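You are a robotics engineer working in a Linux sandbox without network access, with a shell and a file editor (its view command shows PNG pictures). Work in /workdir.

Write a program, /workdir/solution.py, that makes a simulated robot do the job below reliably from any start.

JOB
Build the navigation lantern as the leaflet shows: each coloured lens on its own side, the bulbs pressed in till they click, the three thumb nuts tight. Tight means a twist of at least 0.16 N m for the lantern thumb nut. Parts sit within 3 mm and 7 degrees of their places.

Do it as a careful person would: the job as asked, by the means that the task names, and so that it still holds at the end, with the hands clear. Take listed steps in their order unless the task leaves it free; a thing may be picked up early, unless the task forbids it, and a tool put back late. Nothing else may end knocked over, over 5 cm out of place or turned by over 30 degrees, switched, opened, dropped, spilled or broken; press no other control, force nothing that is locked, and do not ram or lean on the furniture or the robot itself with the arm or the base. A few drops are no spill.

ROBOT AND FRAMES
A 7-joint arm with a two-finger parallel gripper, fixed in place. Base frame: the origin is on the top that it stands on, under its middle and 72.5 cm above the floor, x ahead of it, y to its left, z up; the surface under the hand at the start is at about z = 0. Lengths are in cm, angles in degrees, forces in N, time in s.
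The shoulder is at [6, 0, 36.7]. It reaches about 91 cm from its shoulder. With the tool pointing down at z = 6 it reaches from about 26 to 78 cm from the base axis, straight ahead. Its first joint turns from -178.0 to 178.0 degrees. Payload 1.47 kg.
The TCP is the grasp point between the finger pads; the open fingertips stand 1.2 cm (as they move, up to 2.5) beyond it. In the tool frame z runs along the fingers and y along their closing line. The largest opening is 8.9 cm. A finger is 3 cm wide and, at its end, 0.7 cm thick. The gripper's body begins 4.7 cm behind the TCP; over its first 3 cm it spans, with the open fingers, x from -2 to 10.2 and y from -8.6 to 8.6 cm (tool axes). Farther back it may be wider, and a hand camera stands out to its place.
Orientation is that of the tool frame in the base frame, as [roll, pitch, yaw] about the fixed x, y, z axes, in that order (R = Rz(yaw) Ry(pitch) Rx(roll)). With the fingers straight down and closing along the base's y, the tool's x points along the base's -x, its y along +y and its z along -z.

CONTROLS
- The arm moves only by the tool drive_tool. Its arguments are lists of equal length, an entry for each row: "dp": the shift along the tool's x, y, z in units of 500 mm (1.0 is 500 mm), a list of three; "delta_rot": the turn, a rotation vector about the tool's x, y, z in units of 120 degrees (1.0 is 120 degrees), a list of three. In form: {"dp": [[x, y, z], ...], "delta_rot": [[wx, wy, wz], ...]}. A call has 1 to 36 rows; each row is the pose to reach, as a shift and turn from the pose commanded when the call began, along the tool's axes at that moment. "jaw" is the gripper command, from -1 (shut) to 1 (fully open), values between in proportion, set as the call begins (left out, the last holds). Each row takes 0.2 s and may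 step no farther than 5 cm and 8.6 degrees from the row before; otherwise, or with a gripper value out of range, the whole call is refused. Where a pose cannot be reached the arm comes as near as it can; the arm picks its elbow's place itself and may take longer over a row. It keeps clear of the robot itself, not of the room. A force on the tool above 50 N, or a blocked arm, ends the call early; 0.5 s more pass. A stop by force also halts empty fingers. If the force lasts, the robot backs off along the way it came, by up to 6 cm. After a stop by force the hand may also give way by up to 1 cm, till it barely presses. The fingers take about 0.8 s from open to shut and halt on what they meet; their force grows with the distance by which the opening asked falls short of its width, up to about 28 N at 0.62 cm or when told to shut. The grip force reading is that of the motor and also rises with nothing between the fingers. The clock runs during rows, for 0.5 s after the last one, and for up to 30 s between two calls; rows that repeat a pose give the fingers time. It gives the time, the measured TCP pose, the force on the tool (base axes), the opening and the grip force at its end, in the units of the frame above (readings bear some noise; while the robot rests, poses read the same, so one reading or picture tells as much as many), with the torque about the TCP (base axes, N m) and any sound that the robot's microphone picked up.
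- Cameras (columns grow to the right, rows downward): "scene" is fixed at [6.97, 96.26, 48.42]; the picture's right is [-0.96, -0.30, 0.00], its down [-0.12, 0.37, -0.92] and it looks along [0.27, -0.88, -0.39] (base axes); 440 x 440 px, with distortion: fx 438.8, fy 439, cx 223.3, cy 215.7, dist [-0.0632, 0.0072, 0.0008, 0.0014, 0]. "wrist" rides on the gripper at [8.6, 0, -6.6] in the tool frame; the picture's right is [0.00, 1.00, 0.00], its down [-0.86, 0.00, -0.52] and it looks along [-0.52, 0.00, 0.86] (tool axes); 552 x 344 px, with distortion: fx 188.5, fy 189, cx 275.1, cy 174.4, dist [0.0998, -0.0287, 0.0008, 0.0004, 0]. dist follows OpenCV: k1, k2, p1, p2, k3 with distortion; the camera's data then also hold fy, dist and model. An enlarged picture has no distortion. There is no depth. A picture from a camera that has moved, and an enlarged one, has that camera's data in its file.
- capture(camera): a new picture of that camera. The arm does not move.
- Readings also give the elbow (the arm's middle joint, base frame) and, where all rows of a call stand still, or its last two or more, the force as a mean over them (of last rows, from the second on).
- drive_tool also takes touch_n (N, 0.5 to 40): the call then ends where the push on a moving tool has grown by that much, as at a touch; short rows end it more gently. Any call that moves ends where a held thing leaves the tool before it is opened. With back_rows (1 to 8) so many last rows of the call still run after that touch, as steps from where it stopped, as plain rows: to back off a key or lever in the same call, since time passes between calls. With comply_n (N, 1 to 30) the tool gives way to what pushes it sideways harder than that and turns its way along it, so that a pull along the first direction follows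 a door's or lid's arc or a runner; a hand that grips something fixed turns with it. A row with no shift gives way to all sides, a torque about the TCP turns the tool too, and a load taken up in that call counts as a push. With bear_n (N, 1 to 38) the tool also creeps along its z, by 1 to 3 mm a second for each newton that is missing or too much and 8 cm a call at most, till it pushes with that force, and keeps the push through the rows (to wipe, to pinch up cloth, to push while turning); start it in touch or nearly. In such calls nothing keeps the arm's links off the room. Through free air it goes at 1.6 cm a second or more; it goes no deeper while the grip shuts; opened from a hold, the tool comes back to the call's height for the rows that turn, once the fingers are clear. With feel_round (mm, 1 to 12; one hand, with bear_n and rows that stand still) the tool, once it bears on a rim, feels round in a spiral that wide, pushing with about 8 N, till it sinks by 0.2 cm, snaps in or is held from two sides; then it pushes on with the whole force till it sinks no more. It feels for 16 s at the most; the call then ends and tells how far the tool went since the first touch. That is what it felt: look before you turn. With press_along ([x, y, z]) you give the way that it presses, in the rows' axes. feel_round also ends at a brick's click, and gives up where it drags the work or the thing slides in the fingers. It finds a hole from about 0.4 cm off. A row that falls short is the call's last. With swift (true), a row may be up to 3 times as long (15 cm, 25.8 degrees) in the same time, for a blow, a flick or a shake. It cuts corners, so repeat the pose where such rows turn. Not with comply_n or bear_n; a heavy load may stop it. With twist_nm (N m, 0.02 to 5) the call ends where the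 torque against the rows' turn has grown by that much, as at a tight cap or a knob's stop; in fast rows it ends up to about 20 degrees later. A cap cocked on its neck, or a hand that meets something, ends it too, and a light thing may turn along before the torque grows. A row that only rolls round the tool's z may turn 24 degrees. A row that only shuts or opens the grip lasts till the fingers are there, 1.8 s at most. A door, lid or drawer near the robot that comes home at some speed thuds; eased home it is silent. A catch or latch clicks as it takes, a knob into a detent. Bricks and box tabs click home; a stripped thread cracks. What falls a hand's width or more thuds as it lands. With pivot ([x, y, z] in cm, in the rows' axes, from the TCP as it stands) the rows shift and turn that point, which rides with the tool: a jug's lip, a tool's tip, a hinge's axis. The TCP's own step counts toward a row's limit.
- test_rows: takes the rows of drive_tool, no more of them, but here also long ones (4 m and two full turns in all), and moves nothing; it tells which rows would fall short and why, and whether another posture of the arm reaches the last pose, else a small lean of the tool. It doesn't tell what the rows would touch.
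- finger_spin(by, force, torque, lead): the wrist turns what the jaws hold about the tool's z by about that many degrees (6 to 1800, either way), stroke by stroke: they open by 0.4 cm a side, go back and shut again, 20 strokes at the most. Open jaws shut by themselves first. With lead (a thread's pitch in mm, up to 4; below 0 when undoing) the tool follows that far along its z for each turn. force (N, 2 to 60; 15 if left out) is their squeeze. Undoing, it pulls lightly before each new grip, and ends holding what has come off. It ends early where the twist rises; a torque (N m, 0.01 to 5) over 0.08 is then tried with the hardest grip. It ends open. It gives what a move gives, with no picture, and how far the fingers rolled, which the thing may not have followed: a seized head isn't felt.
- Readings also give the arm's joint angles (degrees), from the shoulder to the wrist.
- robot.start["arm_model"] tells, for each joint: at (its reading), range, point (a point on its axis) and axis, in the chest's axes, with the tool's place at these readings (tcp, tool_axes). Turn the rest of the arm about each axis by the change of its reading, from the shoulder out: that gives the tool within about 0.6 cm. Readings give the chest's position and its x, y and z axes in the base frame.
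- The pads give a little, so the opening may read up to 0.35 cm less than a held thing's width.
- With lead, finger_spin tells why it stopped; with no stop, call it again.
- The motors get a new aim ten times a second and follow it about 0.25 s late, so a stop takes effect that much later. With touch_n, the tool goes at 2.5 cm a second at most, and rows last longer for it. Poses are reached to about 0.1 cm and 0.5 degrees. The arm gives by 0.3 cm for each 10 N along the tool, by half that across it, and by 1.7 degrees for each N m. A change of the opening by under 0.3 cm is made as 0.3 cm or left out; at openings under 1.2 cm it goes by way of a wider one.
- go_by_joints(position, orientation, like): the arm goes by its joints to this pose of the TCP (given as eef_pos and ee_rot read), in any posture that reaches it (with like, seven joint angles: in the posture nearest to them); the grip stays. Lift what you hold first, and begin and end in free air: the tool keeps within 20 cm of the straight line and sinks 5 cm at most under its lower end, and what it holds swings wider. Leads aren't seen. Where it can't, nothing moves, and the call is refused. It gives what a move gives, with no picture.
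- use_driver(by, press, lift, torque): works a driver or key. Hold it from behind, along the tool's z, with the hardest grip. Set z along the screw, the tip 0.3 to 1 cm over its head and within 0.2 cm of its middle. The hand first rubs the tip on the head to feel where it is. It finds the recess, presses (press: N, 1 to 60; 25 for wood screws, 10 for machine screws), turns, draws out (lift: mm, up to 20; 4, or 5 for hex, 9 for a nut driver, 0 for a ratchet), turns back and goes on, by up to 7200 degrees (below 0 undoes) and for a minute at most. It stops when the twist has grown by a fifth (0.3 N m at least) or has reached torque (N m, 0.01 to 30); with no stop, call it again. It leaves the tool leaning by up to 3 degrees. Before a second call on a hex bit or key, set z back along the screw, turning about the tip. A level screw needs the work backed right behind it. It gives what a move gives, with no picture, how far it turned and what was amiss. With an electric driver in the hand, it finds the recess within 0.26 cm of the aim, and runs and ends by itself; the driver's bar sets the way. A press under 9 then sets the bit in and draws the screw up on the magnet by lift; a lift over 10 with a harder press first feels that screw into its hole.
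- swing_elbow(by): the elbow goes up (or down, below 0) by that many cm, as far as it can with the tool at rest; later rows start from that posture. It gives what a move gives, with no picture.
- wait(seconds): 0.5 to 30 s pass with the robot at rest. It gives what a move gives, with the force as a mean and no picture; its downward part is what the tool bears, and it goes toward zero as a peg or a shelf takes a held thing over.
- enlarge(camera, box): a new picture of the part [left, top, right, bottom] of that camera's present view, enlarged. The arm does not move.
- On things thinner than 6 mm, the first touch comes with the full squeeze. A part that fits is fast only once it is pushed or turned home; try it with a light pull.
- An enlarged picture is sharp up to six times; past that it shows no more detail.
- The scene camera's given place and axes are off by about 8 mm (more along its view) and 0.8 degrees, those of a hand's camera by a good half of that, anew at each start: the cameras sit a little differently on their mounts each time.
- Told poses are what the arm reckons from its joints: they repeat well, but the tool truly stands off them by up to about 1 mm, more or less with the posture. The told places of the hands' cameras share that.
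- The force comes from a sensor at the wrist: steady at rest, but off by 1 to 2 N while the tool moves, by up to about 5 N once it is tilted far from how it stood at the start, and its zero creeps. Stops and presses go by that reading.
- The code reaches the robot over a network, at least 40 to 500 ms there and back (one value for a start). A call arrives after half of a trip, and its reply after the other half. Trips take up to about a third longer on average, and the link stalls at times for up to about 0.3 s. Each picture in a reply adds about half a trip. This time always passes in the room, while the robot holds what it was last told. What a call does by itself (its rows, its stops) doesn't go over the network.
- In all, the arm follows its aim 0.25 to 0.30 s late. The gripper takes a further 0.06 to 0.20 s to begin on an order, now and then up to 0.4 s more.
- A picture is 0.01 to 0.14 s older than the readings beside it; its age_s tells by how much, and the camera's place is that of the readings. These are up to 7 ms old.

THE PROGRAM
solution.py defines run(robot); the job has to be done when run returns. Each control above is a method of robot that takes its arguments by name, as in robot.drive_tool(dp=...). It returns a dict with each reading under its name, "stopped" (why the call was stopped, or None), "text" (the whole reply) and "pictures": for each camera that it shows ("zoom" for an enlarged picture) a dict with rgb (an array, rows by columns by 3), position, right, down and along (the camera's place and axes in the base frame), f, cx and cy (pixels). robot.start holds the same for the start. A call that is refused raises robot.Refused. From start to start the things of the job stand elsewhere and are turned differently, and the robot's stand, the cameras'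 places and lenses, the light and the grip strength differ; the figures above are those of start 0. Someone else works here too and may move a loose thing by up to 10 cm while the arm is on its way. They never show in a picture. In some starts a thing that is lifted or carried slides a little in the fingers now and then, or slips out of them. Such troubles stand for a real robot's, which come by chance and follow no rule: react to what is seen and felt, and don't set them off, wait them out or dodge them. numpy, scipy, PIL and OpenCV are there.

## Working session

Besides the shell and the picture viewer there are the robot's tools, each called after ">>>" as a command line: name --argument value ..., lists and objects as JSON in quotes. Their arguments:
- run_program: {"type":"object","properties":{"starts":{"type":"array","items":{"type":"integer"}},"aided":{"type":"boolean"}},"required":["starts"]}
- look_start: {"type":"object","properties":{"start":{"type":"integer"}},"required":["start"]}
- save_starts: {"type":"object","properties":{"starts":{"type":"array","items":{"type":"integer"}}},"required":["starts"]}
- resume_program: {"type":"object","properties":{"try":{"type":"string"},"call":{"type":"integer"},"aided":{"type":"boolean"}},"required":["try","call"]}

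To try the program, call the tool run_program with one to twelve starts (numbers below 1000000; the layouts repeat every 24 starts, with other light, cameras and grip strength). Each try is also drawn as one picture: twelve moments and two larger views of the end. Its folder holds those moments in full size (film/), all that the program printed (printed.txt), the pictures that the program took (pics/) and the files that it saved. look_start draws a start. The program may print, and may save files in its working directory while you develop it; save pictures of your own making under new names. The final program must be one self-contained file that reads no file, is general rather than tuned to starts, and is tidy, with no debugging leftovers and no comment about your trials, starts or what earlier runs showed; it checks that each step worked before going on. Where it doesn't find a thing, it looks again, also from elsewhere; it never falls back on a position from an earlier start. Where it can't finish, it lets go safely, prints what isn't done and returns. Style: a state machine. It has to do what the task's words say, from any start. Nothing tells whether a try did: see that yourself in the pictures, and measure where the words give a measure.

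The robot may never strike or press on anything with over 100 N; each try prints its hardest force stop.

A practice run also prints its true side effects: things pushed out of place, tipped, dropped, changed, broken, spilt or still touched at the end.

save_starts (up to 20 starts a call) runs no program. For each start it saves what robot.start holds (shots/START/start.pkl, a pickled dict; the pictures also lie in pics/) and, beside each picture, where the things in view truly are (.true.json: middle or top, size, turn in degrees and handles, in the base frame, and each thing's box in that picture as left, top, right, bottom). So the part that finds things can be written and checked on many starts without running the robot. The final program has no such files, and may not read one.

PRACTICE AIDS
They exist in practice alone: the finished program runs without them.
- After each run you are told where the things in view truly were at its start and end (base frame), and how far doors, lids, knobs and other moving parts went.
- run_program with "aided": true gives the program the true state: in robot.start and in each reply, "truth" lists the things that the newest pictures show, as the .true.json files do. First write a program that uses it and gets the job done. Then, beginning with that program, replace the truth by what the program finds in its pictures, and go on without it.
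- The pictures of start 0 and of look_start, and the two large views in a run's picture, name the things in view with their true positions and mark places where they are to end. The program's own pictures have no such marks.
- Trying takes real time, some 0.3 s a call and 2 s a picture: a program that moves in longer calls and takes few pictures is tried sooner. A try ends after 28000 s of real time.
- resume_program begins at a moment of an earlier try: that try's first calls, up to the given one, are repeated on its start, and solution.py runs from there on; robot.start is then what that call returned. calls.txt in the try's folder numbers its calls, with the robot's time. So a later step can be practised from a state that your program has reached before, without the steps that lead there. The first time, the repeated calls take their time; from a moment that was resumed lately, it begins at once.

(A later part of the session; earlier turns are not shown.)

>>> run_program --starts '[16,23,20,13,11,7,8,2,3,10,12,14]'

```text
start 16: the program ran to its end; ended at 1752 s after 768 calls; force stops 0; side effects: none; picture: runs/027_start16/film.png
truly, at the start (base frame, cm): lantern base middle [29.5, -14.5, 7.5], turned -90.0 degrees; red port lens middle [19.4, 6.2, 3.2], turned -93.0 degrees; light screen middle [20.5, -30.5, 3.1], turned -90.0 degrees; white stern lens middle [31.7, 1.8, 3.2], turned -165.0 degrees; light screen middle [20.5, -38.5, 3.1], turned -90.0 degrees; green starboard lens middle [18.5, 16.7, 3.2], turned -89.0 degrees; light screen middle [20.5, -46.5, 3.1], turned -90.0 degrees; middle deck middle [38.3, -33.2, 2.6], turned -90.0 degrees; round anchor lens middle [41.6, -1.3, 3.2], turned 113.0 degrees; lantern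 top middle [37.1, 15.6, 2.9], turned -6.0 degrees; lantern bulb middle [26.5, -29.5, 2.7], turned -90.0 degrees; lantern bulb middle [28.7, -25.2, 1.4], turned 54.0 degrees; lantern bulb middle [32.7, -51.8, 1.7], turned 6.0 degrees; lantern bulb middle [31.2, -48.2, 1.7], turned -26.0 degrees; lantern thumb nut middle [35.6, -43.7, 1.7], turned -133.0 degrees; lantern thumb nut middle [38.5, -51.4, 1.7], turned -95.0 degrees
truly, at the end (base frame, cm): lantern base middle [29.5, -14.5, 7.5], turned -90.0 degrees; red port lens middle [27.0, -18.3, 5.7], turned 147.0 degrees; white stern lens middle [33.7, -14.6, 5.6], turned -90.0 degrees; middle deck middle [29.5, -14.5, 8.8], turned -90.0 degrees; round anchor lens middle [29.5, -14.6, 10.6], turned 162.0 degrees; lantern top middle [29.4, -14.5, 14.1], turned -90.0 degrees; lantern thumb nut middle [24.1, -14.5, 14.1], turned -137.0 degrees; lantern thumb nut middle [31.6, -9.5, 14.1], turned 174.0 degrees; lantern thumb nut middle [31.6, -19.5, 14.1], turned -112.0 degrees; leaflet middle [58.3, -18.5, 13.3], turned -86.0 degrees; lens board middle [29.7, 10.5, 0.8], turned -89.0 degrees; bulb board middle [31.5, -39.0, 1.1], turned -90.0 degrees
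The lantern is built and its three nuts are tight.

start 23: the program ran to its end; ended at 1880 s after 859 calls; force stops 0; side effects: none; picture: runs/027_start23/film.png
truly, at the start (base frame, cm): lantern base middle [29.7, -35.2, 7.5], turned -94.0 degrees; red port lens middle [19.1, -13.9, 3.2], turned -96.0 degrees; light screen middle [20.5, -50.5, 3.1], turned -90.0 degrees; white stern lens middle [25.2, -14.0, 3.2], turned -96.0 degrees; light screen middle [20.5, -58.5, 3.1], turned -90.0 degrees; green starboard lens middle [20.4, -0.5, 3.2], turned -96.0 degrees; light screen middle [20.5, -66.5, 3.1], turned -90.0 degrees; middle deck middle [38.3, -53.2, 2.6], turned -90.0 degrees; round anchor lens middle [42.6, -22.1, 2.9], turned -170.0 degrees; lantern top middle [44.3, 3.5, 2.4], turned 28.0 degrees; lantern bulb middle [26.5, -49.5, 2.7], turned -90.0 degrees; lantern bulb middle [29.5, -48.6, 1.7], turned -97.0 degrees; lantern bulb middle [26.5, -61.5, 2.7], turned -90.0 degrees; lantern bulb middle [31.0, -73.6, 1.2], turned -57.0 degrees; lantern thumb nut middle [34.2, -66.0, 1.7], turned -114.0 degrees; lantern thumb nut middle [39.6, -66.8, 1.7], turned -135.0 degrees
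truly, at the end (base frame, cm): lantern base middle [29.7, -35.2, 7.5], turned -94.0 degrees; red port lens middle [26.8, -38.8, 5.6], turned 141.0 degrees; white stern lens middle [33.9, -35.4, 5.6], turned -93.0 degrees; middle deck middle [29.7, -35.1, 8.8], turned -94.0 degrees; round anchor lens middle [29.8, -35.1, 10.6], turned -178.0 degrees; lantern top middle [29.7, -35.1, 14.1], turned -94.0 degrees; lantern thumb nut middle [24.3, -34.8, 14.1], turned 50.0 degrees; lantern thumb nut middle [31.4, -40.3, 14.1], turned 33.0 degrees; lantern thumb nut middle [32.1, -30.3, 14.1], turned 18.0 degrees; bulb board middle [31.2, -59.0, 1.1], turned -90.0 degrees; lens board middle [30.8, -8.0, 0.8], turned -96.0 degrees; leaflet middle [60.4, -40.2, 13.3], turned -90.0 degrees
The lantern is built and its three nuts are tight.

start 20: the program ran to its end; ended at 1821 s after 751 calls; force stops 0; side effects: none; picture: runs/027_start20/film.png
truly, at the start (base frame, cm): lantern base middle [25.4, -28.3, 7.5], turned -94.0 degrees; red port lens middle [15.5, -12.0, 3.2], turned -90.0 degrees; light screen middle [15.5, -45.5, 3.1], turned -90.0 degrees; white stern lens middle [32.8, -6.6, 3.2], turned -164.0 degrees; light screen middle [15.5, -53.5, 3.1], turned -90.0 degrees; green starboard lens middle [15.5, 1.5, 3.2], turned -90.0 degrees; light screen middle [15.5, -61.5, 3.1], turned -90.0 degrees; middle deck middle [31.0, -46.6, 2.6], turned 83.0 degrees; round anchor lens middle [21.6, -11.5, 3.2], turned -31.0 degrees; lantern top middle [31.6, 6.3, 2.9], turned 178.0 degrees; lantern bulb middle [21.5, -44.5, 2.7], turned -90.0 degrees; lantern bulb middle [45.7, -56.7, 0.8], turned 50.0 degrees; lantern bulb middle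 [33.0, -57.2, 1.7], turned -2.0 degrees; lantern bulb middle [23.9, -71.5, 0.8], turned 3.0 degrees; lantern thumb nut middle [35.8, -63.8, 1.7], turned -175.0 degrees; lantern thumb nut middle [31.2, -61.8, 1.7], turned -3.0 degrees
truly, at the end (base frame, cm): lantern base middle [25.4, -28.3, 7.5], turned -94.0 degrees; red port lens middle [22.6, -31.8, 5.6], turned 142.0 degrees; white stern lens middle [29.5, -28.6, 5.6], turned -95.0 degrees; middle deck middle [25.4, -28.3, 8.8], turned -95.0 degrees; round anchor lens middle [25.4, -28.3, 10.6], turned -45.0 degrees; lantern top middle [25.4, -28.3, 14.1], turned -94.0 degrees; lantern thumb nut middle [27.8, -23.5, 14.1], turned 17.0 degrees; lantern thumb nut middle [20.0, -27.9, 14.1], turned 160.0 degrees; lantern thumb nut middle [27.1, -33.4, 14.1], turned 107.0 degrees; bulb board middle [26.6, -54.0, 1.1], turned -90.0 degrees; leaflet middle [53.5, -21.1, 13.3], turned -87.0 degrees; lens board middle [26.5, -5.0, 0.8], turned -90.0 degrees
The lantern is built and its three nuts are tight.

start 13: the program ran to its end; ended at 1915 s after 801 calls; force stops 0; side effects: none; picture: runs/027_start13/film.png
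truly, at the start (base frame, cm): lantern base middle [29.5, -14.5, 7.5], turned -90.0 degrees; red port lens middle [19.9, 3.2, 3.2], turned -91.0 degrees; light screen middle [20.5, -30.5, 3.1], turned -90.0 degrees; white stern lens middle [29.1, 13.3, 3.2], turned 52.0 degrees; light screen middle [20.5, -38.5, 3.1], turned -90.0 degrees; green starboard lens middle [20.2, 16.7, 3.2], turned -91.0 degrees; light screen middle [20.5, -46.5, 3.1], turned -90.0 degrees; middle deck middle [38.3, -33.2, 2.6], turned -90.0 degrees; round anchor lens middle [40.9, -0.9, 3.2], turned -16.0 degrees; lantern top middle [44.8, 20.8, 2.2], turned -55.0 degrees; lantern bulb middle [24.3, -24.3, 0.8], turned 50.0 degrees; lantern bulb middle [26.5, -35.5, 2.7], turned -90.0 degrees; lantern bulb middle [29.6, -31.2, 1.7], turned -4.0 degrees; lantern bulb middle [31.8, -50.6, 1.7], turned 10.0 degrees; lantern thumb nut middle [37.7, -45.2, 1.7], turned 89.0 degrees; lantern thumb nut middle [40.2, -50.8, 1.7], turned 39.0 degrees
truly, at the end (base frame, cm): lantern base middle [29.5, -14.5, 7.5], turned -90.0 degrees; red port lens middle [27.0, -18.3, 5.6], turned 147.0 degrees; white stern lens middle [33.6, -14.4, 5.6], turned -89.0 degrees; green starboard lens middle [26.9, -10.7, 5.6], turned 35.0 degrees; middle deck middle [29.4, -14.5, 8.8], turned -90.0 degrees; round anchor lens middle [29.4, -14.5, 10.6], turned -54.0 degrees; lantern top middle [29.5, -14.6, 14.1], turned -90.0 degrees; lantern thumb nut middle [24.1, -14.5, 14.1], turned -106.0 degrees; lantern thumb nut middle [31.6, -9.5, 14.1], turned -50.0 degrees; lantern thumb nut middle [31.5, -19.5, 14.1], turned 113.0 degrees; lens board middle [31.1, 10.0, 0.8], turned -91.0 degrees; bulb board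 middle [31.5, -39.0, 1.1], turned -90.0 degrees; leaflet middle [58.8, -17.6, 13.3], turned -88.0 degrees
The lantern is built and its three nuts are tight.

start 11: the program ran to its end; ended at 831 s after 582 calls; force stops 0; side effects: none; picture: runs/027_start11/film.png
truly, at the start (base frame, cm): lantern base middle [29.2, -35.3, 7.5], turned -92.0 degrees; red port lens middle [20.5, -15.7, 3.2], turned -90.0 degrees; light screen middle [20.5, -50.5, 3.1], turned -90.0 degrees; white stern lens middle [36.0, -16.0, 3.2], turned 106.0 degrees; light screen middle [20.5, -58.5, 3.1], turned -90.0 degrees; green starboard lens middle [20.6, -2.2, 3.2], turned -90.0 degrees; light screen middle [20.5, -66.5, 3.1], turned -90.0 degrees; middle deck middle [38.3, -53.2, 2.6], turned -90.0 degrees; round anchor lens middle [44.1, -23.0, 2.8], turned 120.0 degrees; lantern top middle [36.4, 3.3, 2.8], turned -30.0 degrees; lantern bulb middle [56.0, -65.4, 0.8], turned 0.0 degrees; lantern bulb middle [26.5, -55.5, 2.7], turned -90.0 degrees; lantern bulb middle [26.5, -61.5, 2.7], turned -90.0 degrees; lantern bulb middle [29.1, -69.0, 1.7], turned -154.0 degrees; lantern thumb nut middle [32.5, -64.5, 1.7], turned -90.0 degrees; lantern thumb nut middle [36.9, -65.0, 1.7], turned 99.0 degrees
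truly, at the end (base frame, cm): lantern base middle [29.2, -35.3, 7.5], turned -92.0 degrees; red port lens middle [26.6, -39.1, 5.7], turned 144.0 degrees; white stern lens middle [33.3, -35.4, 5.7], turned -92.0 degrees; green starboard lens middle [26.9, -31.4, 5.7], turned 31.0 degrees; middle deck middle [29.2, -35.4, 8.9], turned -92.0 degrees; round anchor lens middle [44.1, -23.0, 2.8], turned 120.0 degrees; lantern top middle [36.4, 3.3, 2.8], turned -30.0 degrees; lantern bulb middle [56.0, -65.4, 0.8], turned 0.0 degrees; lantern thumb nut middle [33.4, -63.2, 1.7], turned -89.0 degrees; lantern thumb nut middle [37.8, -63.8, 1.7], turned 100.0 degrees; lantern thumb nut middle [41.0, -72.7, 0.8], turned 12.0 degrees; teak scrubbing brush middle [59.5, -71.5, 2.0], turned -97.0 degrees; winch grease tin middle [60.0, -88.0, 2.0], turned -70.0 degrees; bulb board middle [32.2, -57.7, 1.1], turned -88.0 degrees; leaflet middle [59.7, -34.6, 13.3], turned -91.0 degrees
Giving up: no place to look from. Not done: bulb, round anchor lens, lantern top, thumb nut, thumb nut, thumb nut, tightening the nuts.

start 7: the program ran to its end; ended at 1689 s after 770 calls; force stops 0; side effects: none; picture: runs/027_start7/film.png
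truly, at the start (base frame, cm): lantern base middle [31.6, -24.4, 7.5], turned 171.0 degrees; red port lens middle [20.2, -6.0, 3.2], turned -80.0 degrees; light screen middle [20.5, -40.5, 3.1], turned -90.0 degrees; white stern lens middle [33.3, -5.0, 3.2], turned 74.0 degrees; light screen middle [20.5, -48.5, 3.1], turned -90.0 degrees; green starboard lens middle [18.0, 7.3, 3.2], turned -80.0 degrees; light screen middle [20.5, -56.5, 3.1], turned -90.0 degrees; middle deck middle [38.3, -43.2, 2.6], turned -90.0 degrees; round anchor lens middle [44.6, -3.8, 3.2], turned -154.0 degrees; lantern top middle [32.2, 12.2, 2.9], turned 139.0 degrees; lantern bulb middle [33.3, -63.4, 1.2], turned -23.0 degrees; lantern bulb middle [26.5, -45.5, 2.7], turned -90.0 degrees; lantern bulb middle [34.6, -55.4, 1.7], turned -59.0 degrees; lantern bulb middle [28.7, -56.1, 1.7], turned -104.0 degrees; lantern thumb nut middle [40.6, -53.9, 1.7], turned 103.0 degrees; lantern thumb nut middle [39.1, -58.7, 1.7], turned 176.0 degrees
truly, at the end (base frame, cm): lantern base middle [31.6, -24.4, 7.5], turned 171.0 degrees; red port lens middle [28.2, -21.3, 5.6], turned 47.0 degrees; white stern lens middle [30.9, -28.5, 5.6], turned 171.0 degrees; middle deck middle [31.6, -24.4, 8.8], turned 171.0 degrees; round anchor lens middle [31.7, -24.4, 10.7], turned 100.0 degrees; lantern top middle [31.6, -24.3, 14.2], turned 172.0 degrees; lantern thumb nut middle [32.4, -19.0, 14.1], turned -123.0 degrees; lantern thumb nut middle [26.3, -25.7, 14.2], turned 73.0 degrees; lantern thumb nut middle [36.2, -27.2, 14.2], turned 109.0 degrees; bulb board middle [31.3, -49.0, 1.1], turned -90.0 degrees; leaflet middle [59.5, -24.5, 13.3], turned -90.0 degrees; lens board middle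 [29.9, 2.7, 0.8], turned -80.0 degrees
The lantern is built and its three nuts are tight.

start 8: the program ran to its end; ended at 577 s after 344 calls; force stops 0; side effects: none; picture: runs/027_start8/film.png
truly, at the start (base frame, cm): lantern base middle [46.0, 4.3, 7.5], turned -135.0 degrees; red port lens middle [53.7, 24.7, 3.2], turned -138.0 degrees; light screen middle [28.3, -0.7, 3.1], turned -135.0 degrees; white stern lens middle [58.2, 20.5, 3.2], turned -138.0 degrees; light screen middle [22.6, -6.4, 3.1], turned -135.0 degrees; green starboard lens middle [63.7, 33.8, 3.2], turned -138.0 degrees; light screen middle [17.0, -12.0, 3.1], turned -135.0 degrees; middle deck middle [38.4, -19.9, 2.6], turned 39.0 degrees; round anchor lens middle [65.2, 6.0, 3.2], turned -13.0 degrees; lantern top middle [74.9, 25.2, 2.9], turned -24.0 degrees; lantern bulb middle [44.6, -9.1, 1.3], turned 100.0 degrees; lantern bulb middle [33.4, -34.0, 0.8], turned -1.0 degrees; lantern bulb middle [33.8, -7.2, 1.7], turned -22.0 degrees; lantern bulb middle [14.8, -23.8, 0.8], turned -67.0 degrees; lantern thumb nut middle [34.4, -31.0, 1.1], turned 35.0 degrees; lantern thumb nut middle [25.5, -29.5, 1.1], turned -134.0 degrees
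truly, at the end (base frame, cm): lantern base middle [46.0, 4.3, 7.5], turned -135.0 degrees; red port lens middle [53.7, 24.7, 3.2], turned -138.0 degrees; light screen middle [44.0, 6.3, 5.6], turned 135.0 degrees; white stern lens middle [58.2, 20.5, 3.2], turned -138.0 degrees; light screen middle [26.0, -21.4, 3.1], turned 105.0 degrees; green starboard lens middle [63.7, 33.8, 3.2], turned -138.0 degrees; light screen middle [17.0, -12.0, 3.1], turned -135.0 degrees; middle deck middle [38.4, -19.9, 2.6], turned 39.0 degrees; round anchor lens middle [65.2, 6.0, 3.2], turned -13.0 degrees; lantern top middle [74.9, 25.2, 2.9], turned -24.0 degrees; lantern bulb middle [48.0, 2.3, 5.3], turned -171.0 degrees; lantern bulb middle [43.2, 3.7, 5.2], turned 36.0 degrees; lantern bulb middle [46.5, 7.0, 5.3], turned 77.0 degrees; lantern bulb middle [14.8, -23.8, 0.8], turned -67.0 degrees; lantern thumb nut middle [34.5, -31.0, 1.1], turned 35.0 degrees; lantern thumb nut middle [25.5, -29.5, 1.1], turned -136.0 degrees
Giving up: no clear way for the arm. Not done: light screen, light screen, green starboard lens, white stern lens, red port lens, middle deck, bulb, round anchor lens, lantern top, thumb nut, thumb nut, thumb nut, tightening the nuts.

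start 2: the program ran to its end; ended at 1239 s after 760 calls; force stops 0; side effects: none; picture: runs/027_start2/film.png
truly, at the start (base frame, cm): lantern base middle [30.6, 7.0, 7.5], turned -88.0 degrees; light screen middle [20.5, -10.5, 3.1], turned -90.0 degrees; white stern lens middle [29.2, 32.5, 3.2], turned 50.0 degrees; light screen middle [20.5, -18.5, 3.1], turned -90.0 degrees; light screen middle [20.5, -26.5, 3.1], turned -90.0 degrees; middle deck middle [37.1, -14.9, 2.6], turned -179.0 degrees; round anchor lens middle [41.2, 22.1, 3.2], turned -152.0 degrees; lantern top middle [46.3, 40.8, 2.2], turned 32.0 degrees; lantern bulb middle [37.9, -25.3, 1.7], turned 160.0 degrees; lantern bulb middle [45.0, -26.2, 1.7], turned 23.0 degrees; lantern bulb middle [26.5, -21.5, 2.7], turned -90.0 degrees; lantern bulb middle [31.8, -30.1, 1.7], turned 148.0 degrees; lantern thumb nut middle [32.5, -24.5, 1.7], turned -90.0 degrees; lantern thumb nut middle [40.6, -31.4, 1.7], turned 103.0 degrees; lantern thumb nut middle [39.7, -5.0, 1.0], turned -122.0 degrees; lens board middle [31.5, 31.3, 0.8], turned -96.0 degrees
truly, at the end (base frame, cm): lantern base middle [30.6, 7.0, 7.5], turned -88.0 degrees; red port lens middle [28.3, 3.0, 5.7], turned 150.0 degrees; white stern lens middle [34.7, 7.2, 5.7], turned -87.0 degrees; green starboard lens middle [27.9, 10.7, 5.7], turned 35.0 degrees; middle deck middle [30.5, 6.9, 8.9], turned -88.0 degrees; round anchor lens middle [30.6, 6.9, 10.7], turned -142.0 degrees; lantern top middle [30.6, 7.0, 14.2], turned -88.0 degrees; lantern thumb nut middle [32.8, 2.1, 14.7], turned -43.0 degrees; lantern thumb nut middle [25.2, 6.8, 14.7], turned -149.0 degrees; lantern thumb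 nut middle [32.4, 12.0, 14.7], turned -55.0 degrees; leaflet middle [59.4, 0.9, 13.3], turned -87.0 degrees; bulb board middle [31.5, -19.0, 1.1], turned -90.0 degrees
Giving up: no way to turn a nut. Not done: tightening the nuts.

start 3: the program ran to its end; ended at 689 s after 358 calls; force stops 0; side effects: none; picture: runs/027_start3/film.png
truly, at the start (base frame, cm): lantern base middle [31.2, 5.3, 7.5], turned -11.0 degrees; red port lens middle [20.5, 23.0, 3.2], turned -90.0 degrees; light screen middle [20.5, -10.5, 3.1], turned -90.0 degrees; white stern lens middle [30.0, 30.9, 3.2], turned 81.0 degrees; light screen middle [20.5, -18.5, 3.1], turned -90.0 degrees; green starboard lens middle [20.5, 36.5, 3.2], turned -90.0 degrees; light screen middle [20.5, -26.5, 3.1], turned -90.0 degrees; middle deck middle [38.3, -13.2, 2.6], turned -90.0 degrees; round anchor lens middle [38.9, 23.8, 3.2], turned -141.0 degrees; lantern top middle [43.4, 43.2, 2.4], turned -114.0 degrees; lantern bulb middle [40.9, -24.7, 1.7], turned -24.0 degrees; lantern bulb middle [35.1, -33.4, 1.2], turned -125.0 degrees; lantern bulb middle [26.5, -21.5, 2.7], turned -90.0 degrees; lantern bulb middle [31.8, -34.6, 0.8], turned 19.0 degrees; lantern thumb nut middle [32.5, -24.5, 1.7], turned -90.0 degrees; lantern thumb nut middle [39.9, -29.7, 1.7], turned 13.0 degrees
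truly, at the end (base frame, cm): lantern base middle [31.2, 5.3, 7.5], turned -11.0 degrees; red port lens middle [20.5, 23.0, 3.2], turned -90.0 degrees; light screen middle [20.6, -26.5, 3.1], turned -90.0 degrees; white stern lens middle [30.0, 30.9, 3.2], turned 81.0 degrees; light screen middle [33.8, 5.8, 5.9], turned -168.0 degrees; green starboard lens middle [20.5, 36.5, 3.2], turned -90.0 degrees; light screen middle [30.7, 2.7, 5.6], turned 79.0 degrees; middle deck middle [38.3, -13.2, 2.6], turned -90.0 degrees; round anchor lens middle [38.9, 23.8, 3.2], turned -141.0 degrees; lantern top middle [43.4, 43.2, 2.4], turned -114.0 degrees; lantern bulb middle [31.7, 8.1, 5.2], turned 172.0 degrees; lantern bulb middle [35.2, -33.5, 1.2], turned -126.0 degrees; lantern bulb middle [28.6, 4.2, 5.2], turned 115.0 degrees; lantern thumb nut middle [32.5, -24.5, 1.7], turned -90.0 degrees; lantern thumb nut middle [39.9, -29.7, 1.7], turned 13.0 degrees; lantern thumb nut middle [46.4, -28.7, 0.9], turned -74.0 degrees
Giving up: the light screen was picked up many times in vain. Not done: light screen, light screen, green starboard lens, white stern lens, red port lens, middle deck, bulb, round anchor lens, lantern top, thumb nut, thumb nut, thumb nut, tightening the nuts.

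start 10: the program ran to its end; ended at 1682 s after 763 calls; force stops 0; side effects: none; picture: runs/027_start10/film.png
truly, at the start (base frame, cm): lantern base middle [28.7, -32.8, 7.5], turned -90.0 degrees; red port lens middle [20.5, -17.0, 3.2], turned -90.0 degrees; light screen middle [20.5, -50.5, 3.1], turned -90.0 degrees; white stern lens middle [25.8, -11.6, 3.2], turned 83.0 degrees; light screen middle [20.5, -58.5, 3.1], turned -90.0 degrees; green starboard lens middle [20.5, -3.5, 3.2], turned -90.0 degrees; light screen middle [20.5, -66.5, 3.1], turned -90.0 degrees; middle deck middle [38.3, -53.2, 2.6], turned -90.0 degrees; round anchor lens middle [33.5, -18.4, 3.2], turned -79.0 degrees; lantern top middle [44.5, -0.6, 2.3], turned 14.0 degrees; lantern bulb middle [32.7, -69.6, 1.7], turned 69.0 degrees; lantern bulb middle [36.1, -67.2, 1.7], turned -65.0 degrees; lantern bulb middle [26.5, -61.5, 2.7], turned -90.0 degrees; lantern bulb middle [29.9, -75.5, 0.8], turned -113.0 degrees; lantern thumb nut middle [32.5, -64.5, 1.7], turned -90.0 degrees; lantern thumb nut middle [23.8, -46.2, 1.7], turned 38.0 degrees
truly, at the end (base frame, cm): lantern base middle [28.7, -32.8, 7.5], turned -90.0 degrees; red port lens middle [26.1, -36.6, 5.7], turned 146.0 degrees; white stern lens middle [32.8, -32.8, 5.6], turned -90.0 degrees; middle deck middle [28.6, -32.9, 8.8], turned -90.0 degrees; round anchor lens middle [28.6, -32.8, 10.6], turned -105.0 degrees; lantern top middle [28.6, -32.8, 14.1], turned -90.0 degrees; lantern thumb nut middle [30.7, -37.8, 14.2], turned 122.0 degrees; lantern thumb nut middle [23.3, -32.8, 14.2], turned -138.0 degrees; lantern thumb nut middle [30.8, -27.8, 14.1], turned 153.0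 degrees; leaflet middle [59.5, -36.5, 13.3], turned -92.0 degrees; bulb board middle [31.5, -59.0, 1.1], turned -90.0 degrees; lens board middle [31.5, -10.0, 0.8], turned -90.0 degrees
The lantern is built and its three nuts are tight.

start 12: the program ran to its end; ended at 1765 s after 724 calls; force stops 0; side effects: none; picture: runs/027_start12/film.png
truly, at the start (base frame, cm): lantern base middle [29.5, -24.5, 7.5], turned -90.0 degrees; red port lens middle [20.5, -7.0, 3.2], turned -90.0 degrees; light screen middle [20.5, -40.5, 3.1], turned -90.0 degrees; white stern lens middle [26.6, -6.5, 3.2], turned -90.0 degrees; light screen middle [20.5, -48.5, 3.1], turned -90.0 degrees; green starboard lens middle [20.5, 6.5, 3.2], turned -90.0 degrees; light screen middle [20.5, -56.5, 3.1], turned -90.0 degrees; middle deck middle [38.3, -43.2, 2.6], turned -90.0 degrees; round anchor lens middle [38.4, -11.2, 3.2], turned 146.0 degrees; lantern top middle [41.6, 13.8, 2.5], turned -55.0 degrees; lantern bulb middle [26.5, -39.5, 2.7], turned -90.0 degrees; lantern bulb middle [26.5, -45.5, 2.7], turned -90.0 degrees; lantern bulb middle [36.7, -60.2, 1.7], turned 34.0 degrees; lantern bulb middle [29.8, -52.8, 1.7], turned -59.0 degrees; lantern thumb nut middle [34.3, -53.7, 1.7], turned -30.0 degrees; lantern thumb nut middle [45.7, -62.8, 1.1], turned 3.0 degrees
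truly, at the end (base frame, cm): lantern base middle [29.5, -24.5, 7.5], turned -90.0 degrees; white stern lens middle [33.6, -24.5, 5.6], turned -90.0 degrees; green starboard lens middle [27.0, -20.8, 5.6], turned 34.0 degrees; light screen middle [30.5, -22.0, 5.6], turned -112.0 degrees; middle deck middle [29.4, -24.6, 8.8], turned -90.0 degrees; round anchor lens middle [29.4, -24.6, 10.6], turned 124.0 degrees; lantern top middle [29.4, -24.6, 14.1], turned -90.0 degrees; lantern thumb nut middle [24.1, -24.5, 14.1], turned 95.0 degrees; lantern thumb nut middle [31.6, -19.5, 14.1], turned -8.0 degrees; lantern thumb nut middle [31.5, -29.5, 14.1], turned 141.0 degrees; lens board middle [31.5, 0.0, 0.8], turned -90.0 degrees; leaflet middle [59.8, -21.8, 13.3], turned -91.0 degrees; bulb board middle [31.5, -49.0, 1.1], turned -90.0 degrees
The lantern is built and its three nuts are tight.

start 14: the program ran to its end; ended at 754 s after 400 calls; force stops 0; side effects: none; picture: runs/027_start14/film.png
truly, at the start (base frame, cm): lantern base middle [29.5, -24.5, 7.5], turned -90.0 degrees; red port lens middle [20.3, -7.7, 3.2], turned -87.0 degrees; light screen middle [20.5, -40.5, 3.1], turned -90.0 degrees; white stern lens middle [25.1, 8.5, 3.2], turned -101.0 degrees; light screen middle [20.5, -48.5, 3.1], turned -90.0 degrees; green starboard lens middle [19.7, 5.8, 3.2], turned -87.0 degrees; light screen middle [20.5, -56.5, 3.1], turned -90.0 degrees; middle deck middle [38.3, -43.2, 2.6], turned -90.0 degrees; round anchor lens middle [37.7, -9.8, 3.2], turned 142.0 degrees; lantern top middle [38.0, 6.9, 2.9], turned 63.0 degrees; lantern bulb middle [26.5, -39.5, 2.7], turned -90.0 degrees; lantern bulb middle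 [33.5, -63.0, 0.8], turned -98.0 degrees; lantern bulb middle [32.3, -68.4, 0.8], turned -118.0 degrees; lantern bulb middle [28.7, -63.1, 1.3], turned -56.0 degrees; lantern thumb nut middle [41.2, -61.1, 1.7], turned 78.0 degrees; lantern thumb nut middle [46.4, -58.1, 0.9], turned 81.0 degrees
truly, at the end (base frame, cm): lantern base middle [29.5, -24.5, 7.5], turned -90.0 degrees; red port lens middle [20.3, -7.7, 3.2], turned -87.0 degrees; light screen middle [26.8, -24.5, 5.6], turned 0.0 degrees; white stern lens middle [25.1, 8.5, 3.2], turned -101.0 degrees; light screen middle [30.6, -27.1, 5.6], turned 113.0 degrees; green starboard lens middle [13.6, 4.4, 1.0], turned -81.0 degrees; light screen middle [30.5, -22.0, 5.6], turned -112.0 degrees; middle deck middle [38.2, -43.2, 2.6], turned -90.0 degrees; round anchor lens middle [37.7, -9.8, 3.2], turned 142.0 degrees; lantern top middle [38.0, 6.9, 2.9], turned 63.0 degrees; lantern bulb middle [28.0, -26.9, 5.3], turned -44.0 degrees; lantern bulb middle [27.9, -22.2, 5.3], turned -16.0 degrees; lantern bulb middle [32.3, -68.4, 0.8], turned -118.0 degrees; lantern bulb middle [32.3, -24.5, 5.3], turned 19.0 degrees; lantern thumb nut middle [41.2, -61.1, 1.7], turned 78.0 degrees; lantern thumb nut middle [46.4, -58.1, 0.9], turned 81.0 degrees
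Giving up: no way to grasp the green starboard lens. Not done: green starboard lens, white stern lens, red port lens, middle deck, bulb, round anchor lens, lantern top, thumb nut, thumb nut, thumb nut, tightening the nuts.
```

```bash
cd /workdir; ls runs | grep 027 | tr '\n' ' '; echo; for s in 16 23 20 13 11 7 8 2 3 10 12 14; do echo "== $s $(tail -1 runs/027_start$s/log.txt | cut -d' ' -f1)"; grep SETBACK runs/027_start$s/log.txt | sed -E 's/^([0-9]+)\/[0-9]+ SETBACK/\1/' | awk '{k=$0; sub(/^[0-9]+ /,"",k); if(k!=p){printf "%s%s", (NR>1?"; ":""), $0}; p=k} END{print ""}' | cut -c1-500; done
```

```text
027_start10 027_start11 027_start12 027_start13 027_start14 027_start16 027_start2 027_start20 027_start23 027_start3 027_start7 027_start8 
== 16 1751/3857
331 the bulb has gone from its place
== 23 1877/4020

== 20 1818/3746
527 the green starboard lens did not come up; 972 the arm was stopped on its way
== 13 1911/4087
342 the bulb did not come up
== 11 829/1541
678 the fingers did not get down to the bulb; 710 the arm was stopped on its way; 777 no place to look from
== 7 1686/3539
958 the arm was stopped on its way
== 8 572/1164
533 no clear way for the arm
== 2 1236/2100
1122 no way to turn a nut
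== 3 661/1348
405 the light screen does not sit right; 421 no clear way for the arm
== 10 1679/3751

== 12 1761/3686
40 the views of the base do not agree
== 14 747/1416
550 the arm was stopped on its way; 568 no way to grasp the green starboard lens
```

```bash
cd /workdir; wc -l src/*; ls runs | tail -15; cat src/g_motion.py
```

```text
   97 src/a_head.py
  158 src/b_arm.py
  260 src/c_shapes.py
   75 src/d_world.py
   81 src/e_camera.py
  165 src/f_fit.py
  140 src/g_motion.py
  239 src/h_scout.py
  229 src/i_plan.py
   26 src/j_steps.py
   96 src/k_hand.py
  320 src/l_build.py
 1886 total
026_start7
026_start8
026_start9
027_start10
027_start11
027_start12
027_start13
027_start14
027_start16
027_start2
027_start20
027_start23
027_start3
027_start7
027_start8


# --------------------------------------------------------------------------------------------------------- motion

# What is held: the thing, its pose in the tool frame as last seen, the grip, and that pose as it was taken.
Held = namedtuple('Held', 'thing pose grip taken')


def lifted(pose, height):
    """The tool's pose, or poses, moved up along the pads."""
    closing = pose[..., :3, 1]
    pose = pose.copy()
    pose[..., :3, 3] += height * unit(UP - closing * closing[..., 2:])
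    return pose


class Mover:
    """Moves the hand through free air, clear of the known things."""

    def __init__(self, arm, camera, things):
        self.arm, self.chain, self.camera, self.things = arm, arm.chain, camera, things
        self.held = None

    def obstacles(self, *left_out):
        left_out += (self.held.thing,) if self.held else ()
        return Obstacles([thing for thing in self.things if thing not in left_out])

    def room(self, obstacles, pose, joints):
        """The clearance of the arm, the hand and what it holds."""
        room = min(obstacles.hand_room(pose, self.arm.opening, self.arm.opening),
                   obstacles.link_room(self.chain, joints))
        if self.held and room > 0:
            room = min(room, obstacles.distance(apply(pose @ self.held.pose, self.held.thing.shape.cloud[::3])).min())
        return room

    def raised(self, joints, height):
        """The joints for the nearest pose in easy reach that is at least so high."""
        pose = self.chain.forward(joints[None])[0][0]
        if pose[2, 3] > height - 0.5:
            return joints
        outward = unit((pose[:3, 3] - 20 * pose[:3, 2] - self.chain.shoulder) * [1, 1, 0])
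        poses = [rigid((height - pose[2, 3]) * UP + k * outward) @ pose for k in (0, 1.5, -2, 3, 5, -5, 8, 12, -10)]
        options, strain = self.chain.postures(poses, joints)
        return options[np.argmin(strain + 0.4 * np.arange(len(poses)))] if np.isfinite(strain).any() else joints

    def sweep(self, stops):
        """Joints at short steps along the straight ways from stop to stop."""
        path = [stops[0]]
        for a, b in zip(stops, stops[1:]):
            poses = self.chain.forward(np.linspace(a, b, 13))[0]
            distance, angle = 12 * np.max([gap(*pair) for pair in zip(poses, poses[1:])], 0)
            path += list(np.linspace(a, b, 2 * math.ceil(max(distance / 4.2, angle / 7) - 0.02) + 1)[1:])

    def clear_way(self, start, end, obstacles):
        """The poses along the lowest way between two postures that leaves room, less of it only near its ends."""
        ends = self.chain.forward(np.array([start, end]))[0]
        rooms = np.array([self.room(obstacles, *at) for at in zip(ends, (start, end))])
        lowest = 0 if gap(*ends)[0] < 5 else np.clip(ends[1, 2, 3], 14, 22)
        for height in [lowest] + [height for height in (18, 22, 26, 31, 37, 44) if height > lowest]:
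            joints = self.sweep([start, self.raised(start, height), self.raised(end, height), end])
            poses = self.chain.forward(joints)[0]
            needed = (rooms - 0.15 + 0.1 * norm(poses[:, None, :3, 3] - ends[:, :3, 3], axis=2)).min(1)
            if all(self.room(obstacles, *at) > min(room, 1.5) for *at, room in zip(poses, joints, needed)):
                return list(poses[2::2])
        raise Setback('no clear way for the arm')

    def back_out(self, obstacles):
        """Takes the hand straight up out of a tight place."""
        poses = [lifted(self.arm.aim, height) for height in range(0, 17, 2)]
        rooms = np.array([self.room(obstacles, pose, self.arm.joints) for pose in poses])
        free = np.argmax(rooms >= min(rooms.max() - 0.2, 2.5))
        if free:
            self.arm.drive([poses[free]], step=2)

    def travel(self, goal):
        """Goes to a pose in free air; by way of a perch if the arm has wound itself up."""
        if not self.follow_way(goal) or abs(self.arm.joints[2]) > 110:
            self.unwind()
            if not self.follow_way(goal):
                raise Setback('the arm could not follow its way')

    def follow_way(self, goal):
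        """Takes the lowest clear way to the goal, and tells if the arm got there."""
        obstacles = self.obstacles()
        if gap(self.arm.aim, goal)[0] > 3:
            self.back_out(obstacles)
        start, end = self.chain.postures([self.arm.aim, goal])[0]
        start[6] += 360 * round((self.arm.joints[6] - start[6]) / 360)
        arrived = self.arm.drive(self.clear_way(start, end, obstacles)[:-1] + [goal])
        if not arrived and 'out of reach' not in self.arm.text:
            raise Setback('the arm was stopped on its way')
        joints = np.linspace(self.arm.joints, end, 9)
        poses, points, _ = self.chain.forward(joints)
        if not arrived or norm(points[0, 3] - points[-1, 3]) > 8 or np.ptp(joints[:, 4:], axis=0).max() > 60:
            DEBUG.say('travel', arrived, self.arm.joints.round(), end.round())  # DEBUG
            if all(self.room(obstacles, *at) > 0.8 for at in zip(poses, joints)):
                arrived |= self.arm.settle(goal, end)
        return arrived

    def perch(self, azimuth):
        """A pose high over the table, from which the camera sees far."""
        return rigid(self.chain.shoulder * [1, 1, 0] + polar(42, azimuth, 45)) @ spin(azimuth) @ DOWN @ pitch(30)

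    def unwind(self):
        """Takes the arm up to a perch, and into its usual posture there."""
        self.arm.drive([shift(z=max(0.0, 36 - self.arm.aim[2, 3])) @ self.arm.aim])
        pose = self.perch(bearing(self.arm.aim[:3, 3] - self.chain.shoulder))
        self.arm.settle(pose, self.arm.joints)
        self.arm.settle(pose, self.chain.postures(pose)[0][0])
        DEBUG.say('unwound', self.arm.joints.round())  # DEBUG

    def look_from(self, point, distance=26.0, slant=15.0, sight=(20, 0), unlike=(), ignoring=()):
        """Takes the camera to where it sees the point, about so far from the vertical, and not as from unlike.

        The sight tells how far the line of sight is off the tool's axis: toward the fingers, and sideways.
        """
        back = apply(roll(sight[1]) @ pitch(-sight[0]), -UP)
        options = []
        for heading, lean, reach in itertools.product(range(0, 360, 15), range(-30, 60, 10), (1, 1.25)):
            turn = spin(heading) @ DOWN @ pitch(lean)
            toward = apply(turn, back)
            if all(angle_between(toward, eye - point) > 30 for eye in unlike):
                eye = point + reach * distance * toward
                options.append((rigid(eye - apply(turn, self.camera.mount[:3, 3])) @ turn,
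                                abs(angle_between(toward, UP) - slant) / 25 + 3 * (reach - 1), eye))
        joints, strain = self.chain.postures([pose for pose, _, _ in options])
        costs = strain + [cost for _, cost, _ in options] + abs(joints - self.arm.joints).max(1) / 100
        obstacles, screens = self.obstacles(), self.obstacles(*ignoring)
        spots = point + 0.8 * np.vstack([np.eye(3), -np.eye(3)[:2]])
        lowest, best = np.inf, None
        for i in np.argsort(costs):
            if costs[i] >= lowest:
                break
            cost = costs[i] + 4 * screens.hides(spots, options[i][2]).mean()
            if cost < lowest and self.room(obstacles, options[i][0], joints[i]) > 2:
                lowest, best = cost, options[i][0]
        if best is None:
            raise Setback('no place to look from')
        self.travel(best)
```

```bash
cd /workdir; cat src/a_head.py src/b_arm.py
```

```text
"""Builds the navigation lantern as its leaflet shows.

The wrist camera is calibrated on the lantern's base, and every thing is found by fitting the edges of its known
shape to pictures. A state machine then takes the leaflet's steps in order: find a part, plan a grasp (setting the
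part down to grasp it anew where need be), pick it, check it in the fingers, seat it by touch and check it again.

Lengths are in cm and angles in degrees. A pose is a 4 x 4 matrix.
"""
import contextlib
import itertools
import math
from collections import Counter, namedtuple
from enum import Enum

import cv2
import numpy as np
from numpy.linalg import inv, norm
from scipy.ndimage import gaussian_filter1d
from scipy.spatial import cKDTree
from scipy.spatial.transform import Rotation


class Setback(Exception):
    """A step did not work and may be tried again."""


class Stuck(Exception):
    """The job cannot be finished."""


# ---------------------------------------------------------------------------------------------------------- poses

def rigid(position=(0, 0, 0), turn=(0, 0, 0)):
    """The pose of a position and a rotation vector."""
    pose = np.eye(4)
    pose[:3, :3] = cv2.Rodrigues(np.radians(np.array(turn, float)))[0]
    pose[:3, 3] = position
    return pose


def shift(x=0.0, y=0.0, z=0.0):
    return rigid((x, y, z))


def roll(angle):
    return rigid(turn=(angle, 0, 0))


def pitch(angle):
    return rigid(turn=(0, angle, 0))


def spin(angle):
    return rigid(turn=(0, 0, angle))


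def apply(pose, points):
    return np.asarray(points, float) @ pose[:3, :3].T + pose[:3, 3]


def unit(vectors):
    return vectors / (norm(vectors, axis=-1, keepdims=True) + 1e-12)


def polar(radius, angle, z=0.0):
    radius, angle, z = np.broadcast_arrays(radius, np.radians(angle), z)
    return np.stack([radius * np.cos(angle), radius * np.sin(angle), z], -1)


def bearing(vector):
    return math.degrees(math.atan2(vector[1], vector[0]))


def angle_between(a, b):
    return np.degrees(np.arccos(np.clip(np.sum(unit(a) * unit(b), -1), -1, 1)))


def turn_of(pose):
    return Rotation.from_matrix(pose[:3, :3]).as_rotvec(degrees=True)


def gap(a, b):
    """The distance and the angle between two poses."""
    step = inv(a) @ b
    return norm(step[:3, 3]), norm(turn_of(step))


def line(a, b, step, turn=7.5):
    """Evenly spaced poses after a, up to and including b."""
    distance, angle = gap(a, b)
    count = max(1, math.ceil(distance / step - 1e-6), math.ceil(angle / turn))
    way = inv(a) @ b
    return [a @ rigid(way[:3, 3] * k / count, turn_of(way) * k / count) for k in range(1, count + 1)]


UP = np.array([0.0, 0.0, 1.0])
DOWN = roll(180)


# ------------------------------------------------------------------------------------------------------------ arm

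FULL_OPENING = 8.89


def tip_reach(opening):
    """How far the fingertips, which swing on links, stand beyond the TCP."""
    return math.sqrt(5.5 ** 2 - (opening / 2 - 0.9) ** 2) - 3.0


def hand_boxes(narrow, wide):
    """The hand in the tool frame, its fingers anywhere between two openings: low corners, high corners, margins."""
    near, far = sorted([tip_reach(narrow), tip_reach(wide)])
    inner, outer = narrow / 2, wide / 2
    finger = [(1.5, inner, outer + 0.75, near - 1.3, far, 0.1),
              (1.5, inner, outer + 1.3, near - 4.1, far - 1.3, 0.15),
              (1.5, inner, outer + 2.0, near - 5.4, far - 3.8, 0.3),
              (0.8, inner + 1, min(outer + 3.6, 8.6), -6.0, far - 4.8, 0.3),
              (0.8, inner + 1, min(outer + 5.2, 8.6), -7.5, far - 5.8, 0.3)]
    boxes = [(-x, y0, z0, x, y1, z1, margin) for x, a, b, z0, z1, margin in finger for y0, y1 in ((a, b), (-b, -a))]
    boxes += [(-2.2, -5.3, -5.5, 2.45, 5.3, -4.7, 0.25),
              (-2.45, -5.3, -6.1, 2.8, 5.3, -5.5, 0.2),
              (-2.7, -5.3, -7.0, 3.05, 5.3, -6.1, 0.2),
              (-3.1, -5.3, -8.3, 3.4, 5.3, -7.0, 0.2),
              (-3.75, -5.3, -15.3, 3.75, 5.3, -8.3, 0.4),
              (-5.7, -1.8, -12.0, -3.4, 1.8, -8.2, 0.5),
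              (7.2, -1.5, -10.2, 11.0, 1.5, -6.3, 0.6),
              (3.5, -1.5, -13.0, 8.2, 1.5, -9.0, 0.5),
              (-4.6, -4.6, -30.0, 4.6, 4.6, -15.3, 1.0)]
    boxes = np.array(boxes)
    return boxes[:, :3], boxes[:, 3:6], boxes[:, 6]


class Chain:
    """The arm's kinematics, for many postures at once."""

    def __init__(self, start):
        model, chest = start['arm_model'], np.array(start['chest position'])
        self.at = np.array(model['at'])
        self.axes = unit(np.array(model['axis']))
        self.points = np.array(model['point']) + chest
        self.shoulder = self.points[0]
        self.tool = rigid(np.array(model['tcp']) + chest, turn_of(np.array(model['tool_axes']).T))
        self.low, self.high = np.array(model['range']).T + [[6, 62, 6, 15, 6, 6, 4], [-6, -15, -6, -2, -6, -6, -4]]

    def forward(self, joints):
        """The tool's poses, and a point on each joint's axis with its direction."""
        link = np.tile(np.eye(4), (len(joints), 1, 1))
        points, axes = [], []
        for point, axis, angle in zip(self.points, self.axes, np.radians(joints - self.at).T):
            points.append(link[:, :3, :3] @ point + link[:, :3, 3])
            axes.append(link[:, :3, :3] @ axis)
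            cross, angle = np.cross(np.eye(3), axis), angle[:, None, None]
            link[:, :3, :3] = link[:, :3, :3] @ (np.eye(3) + np.sin(angle) * cross + (1 - np.cos(angle)) * cross @ cross)
            link[:, :3, 3] = points[-1] - link[:, :3, :3] @ point
        return link @ self.tool, np.stack(points, 1), np.stack(axes, 1)

    def postures(self, poses, seed=None):
        """Elbow-up joint angles for the poses, and for each the strain: infinite where it is out of reach."""
        poses = np.reshape(poses, (-1, 4, 4))
        joints = self.first_guess(poses) if seed is None else np.tile(seed, (len(poses), 1))
        for _ in range(20):
            at, points, axes = self.forward(joints)
            twist = Rotation.from_matrix(poses[:, :3, :3] @ at[:, :3, :3].transpose(0, 2, 1)).as_rotvec()
            error = np.concatenate([poses[:, :3, 3] - at[:, :3, 3], 20 * twist], 1)
            if abs(error).max() < 0.01:
                break
            slope = np.concatenate([np.cross(axes, at[:, None, :3, 3] - points), 20 * axes], 2)
            slope[:, 2] = 0
            step = np.degrees(slope @ np.linalg.solve(slope.transpose(0, 2, 1) @ slope + np.eye(6), error[..., None]))
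            joints = joints + step[..., 0] * np.minimum(1, 25 / (abs(step).max(1) + 1e-9))
        if seed is None:
            joints[:, 6] = (joints[:, 6] + 180) % 360 - 180
        room = np.minimum(joints - self.low, self.high - joints)
        strain = np.clip(1 - room / [20, 15, 20, 6, 20, 20, 25], 0, 1) @ [1, 1, 1, 2, 1, 1, 1] + abs(joints[:, 6]) / 400
        return joints, np.where((room.min(1) > 0) & (norm(error, axis=1) < 0.1), strain, np.inf)

    def first_guess(self, poses):
        wrist = poses[:, :3, 3] - 20 * poses[:, :3, 2] - self.shoulder
        stretch = np.clip((norm(wrist[:, :2], axis=1) - 20) / 50, 0, 1)
        joints = np.zeros((len(poses), 7))
        joints[:, 0] = np.degrees(np.arctan2(wrist[:, 1], wrist[:, 0]))
        joints[:, 1], joints[:, 3] = 70 * stretch ** 2 - 10, 170 - 110 * stretch
        joints[:, 5] = 180 - joints[:, 1] - joints[:, 3]
        turn = self.forward(joints)[0][:, :3, :3].transpose(0, 2, 1) @ poses[:, :3, :3]
        joints[:, 6] = np.degrees(np.arctan2(turn[:, 1, 0] - turn[:, 0, 1], turn[:, 0, 0] + turn[:, 1, 1]))
        return joints


class Arm:
    """Drives the robot, and keeps its newest readings and the pose last commanded (the aim)."""

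    def __init__(self, robot):
        self.robot = robot
        self.chain = Chain(robot.start)
        self.read(robot.start)
        self.aim = self.pose

    def read(self, reply):
        self.pose = rigid(reply['eef_pos'], Rotation.from_euler('xyz', reply['ee_rot'], True).as_rotvec(True))
        self.joints = np.array(reply['joint angles'])
        self.opening = reply['opening']
        self.force = np.array(reply.get('mean force', reply['ft_force']))
        self.text = reply['text']
        DEBUG.reply(reply)  # DEBUG
        return reply

    def rows(self, poses, **options):
        steps = [inv(self.aim) @ pose for pose in poses]
        return self.read(self.robot.drive_tool(dp=[list(step[:3, 3] / 50) for step in steps],
                                               delta_rot=[list(turn_of(step) / 120) for step in steps], **options))

    def drive(self, waypoints, step=4.6, **options):
        """Goes through the waypoints in straight lines; False if it ended early."""
        poses = [pose for a, b in zip([self.aim] + waypoints, waypoints) for pose in line(a, b, step)]
        for first in range(0, len(poses), 20):
            part = poses[first:first + 20]
            reply = self.rows(part, **options)
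            if reply['stopped'] or 'stopped in row' in self.text or 'out of reach' in self.text:
                self.halt_on([self.aim] + part)
                return False
            self.aim = part[-1]
            if 'snap' in self.text and gap(self.aim, self.pose)[0] > 0.2:
                self.halt_on(part)
                return False
        return True

    def halt_on(self, poses):
        """After an early end the aim lies on the path, beside the tool."""
        path = [pose for a, b in zip(poses, poses[1:] + poses[-1:]) for pose in [a] + line(a, b, 0.03)]
        nearest = min(path, key=lambda pose: norm(pose[:3, 3] - self.pose[:3, 3]))
        distance, angle = gap(nearest, self.pose)
        self.aim = nearest if distance < 0.25 and angle < 1.5 else self.pose

    def settle(self, pose, joints):
        """Takes a pose by the joints, which makes the aim exact and undoes any drift of the elbow."""
        try:
            self.read(self.robot.go_by_joints(
                position=list(pose[:3, 3]), like=list(joints),
                orientation=list(Rotation.from_matrix(pose[:3, :3]).as_euler('xyz', True))))
        except self.robot.Refused:
            return False
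        self.aim = pose if gap(pose, self.pose)[0] < 0.3 else self.pose
        return True

    def jaw(self, opening):
        self.rows([self.aim], jaw=float(np.clip(2 * opening / FULL_OPENING - 1, -1, 1)))

    def rest(self):
        self.read(self.robot.wait(seconds=0.5))

    def screw(self, angle, torque):
        """Turns the nut between the fingers clockwise: how far they rolled, and whether it took the torque."""
        reply = self.read(self.robot.finger_spin(by=float(angle), torque=torque, lead=THREAD_PITCH * 10))
        self.aim = self.pose
        return reply['fingers rolled'], 'rose to the torque' in self.text
```

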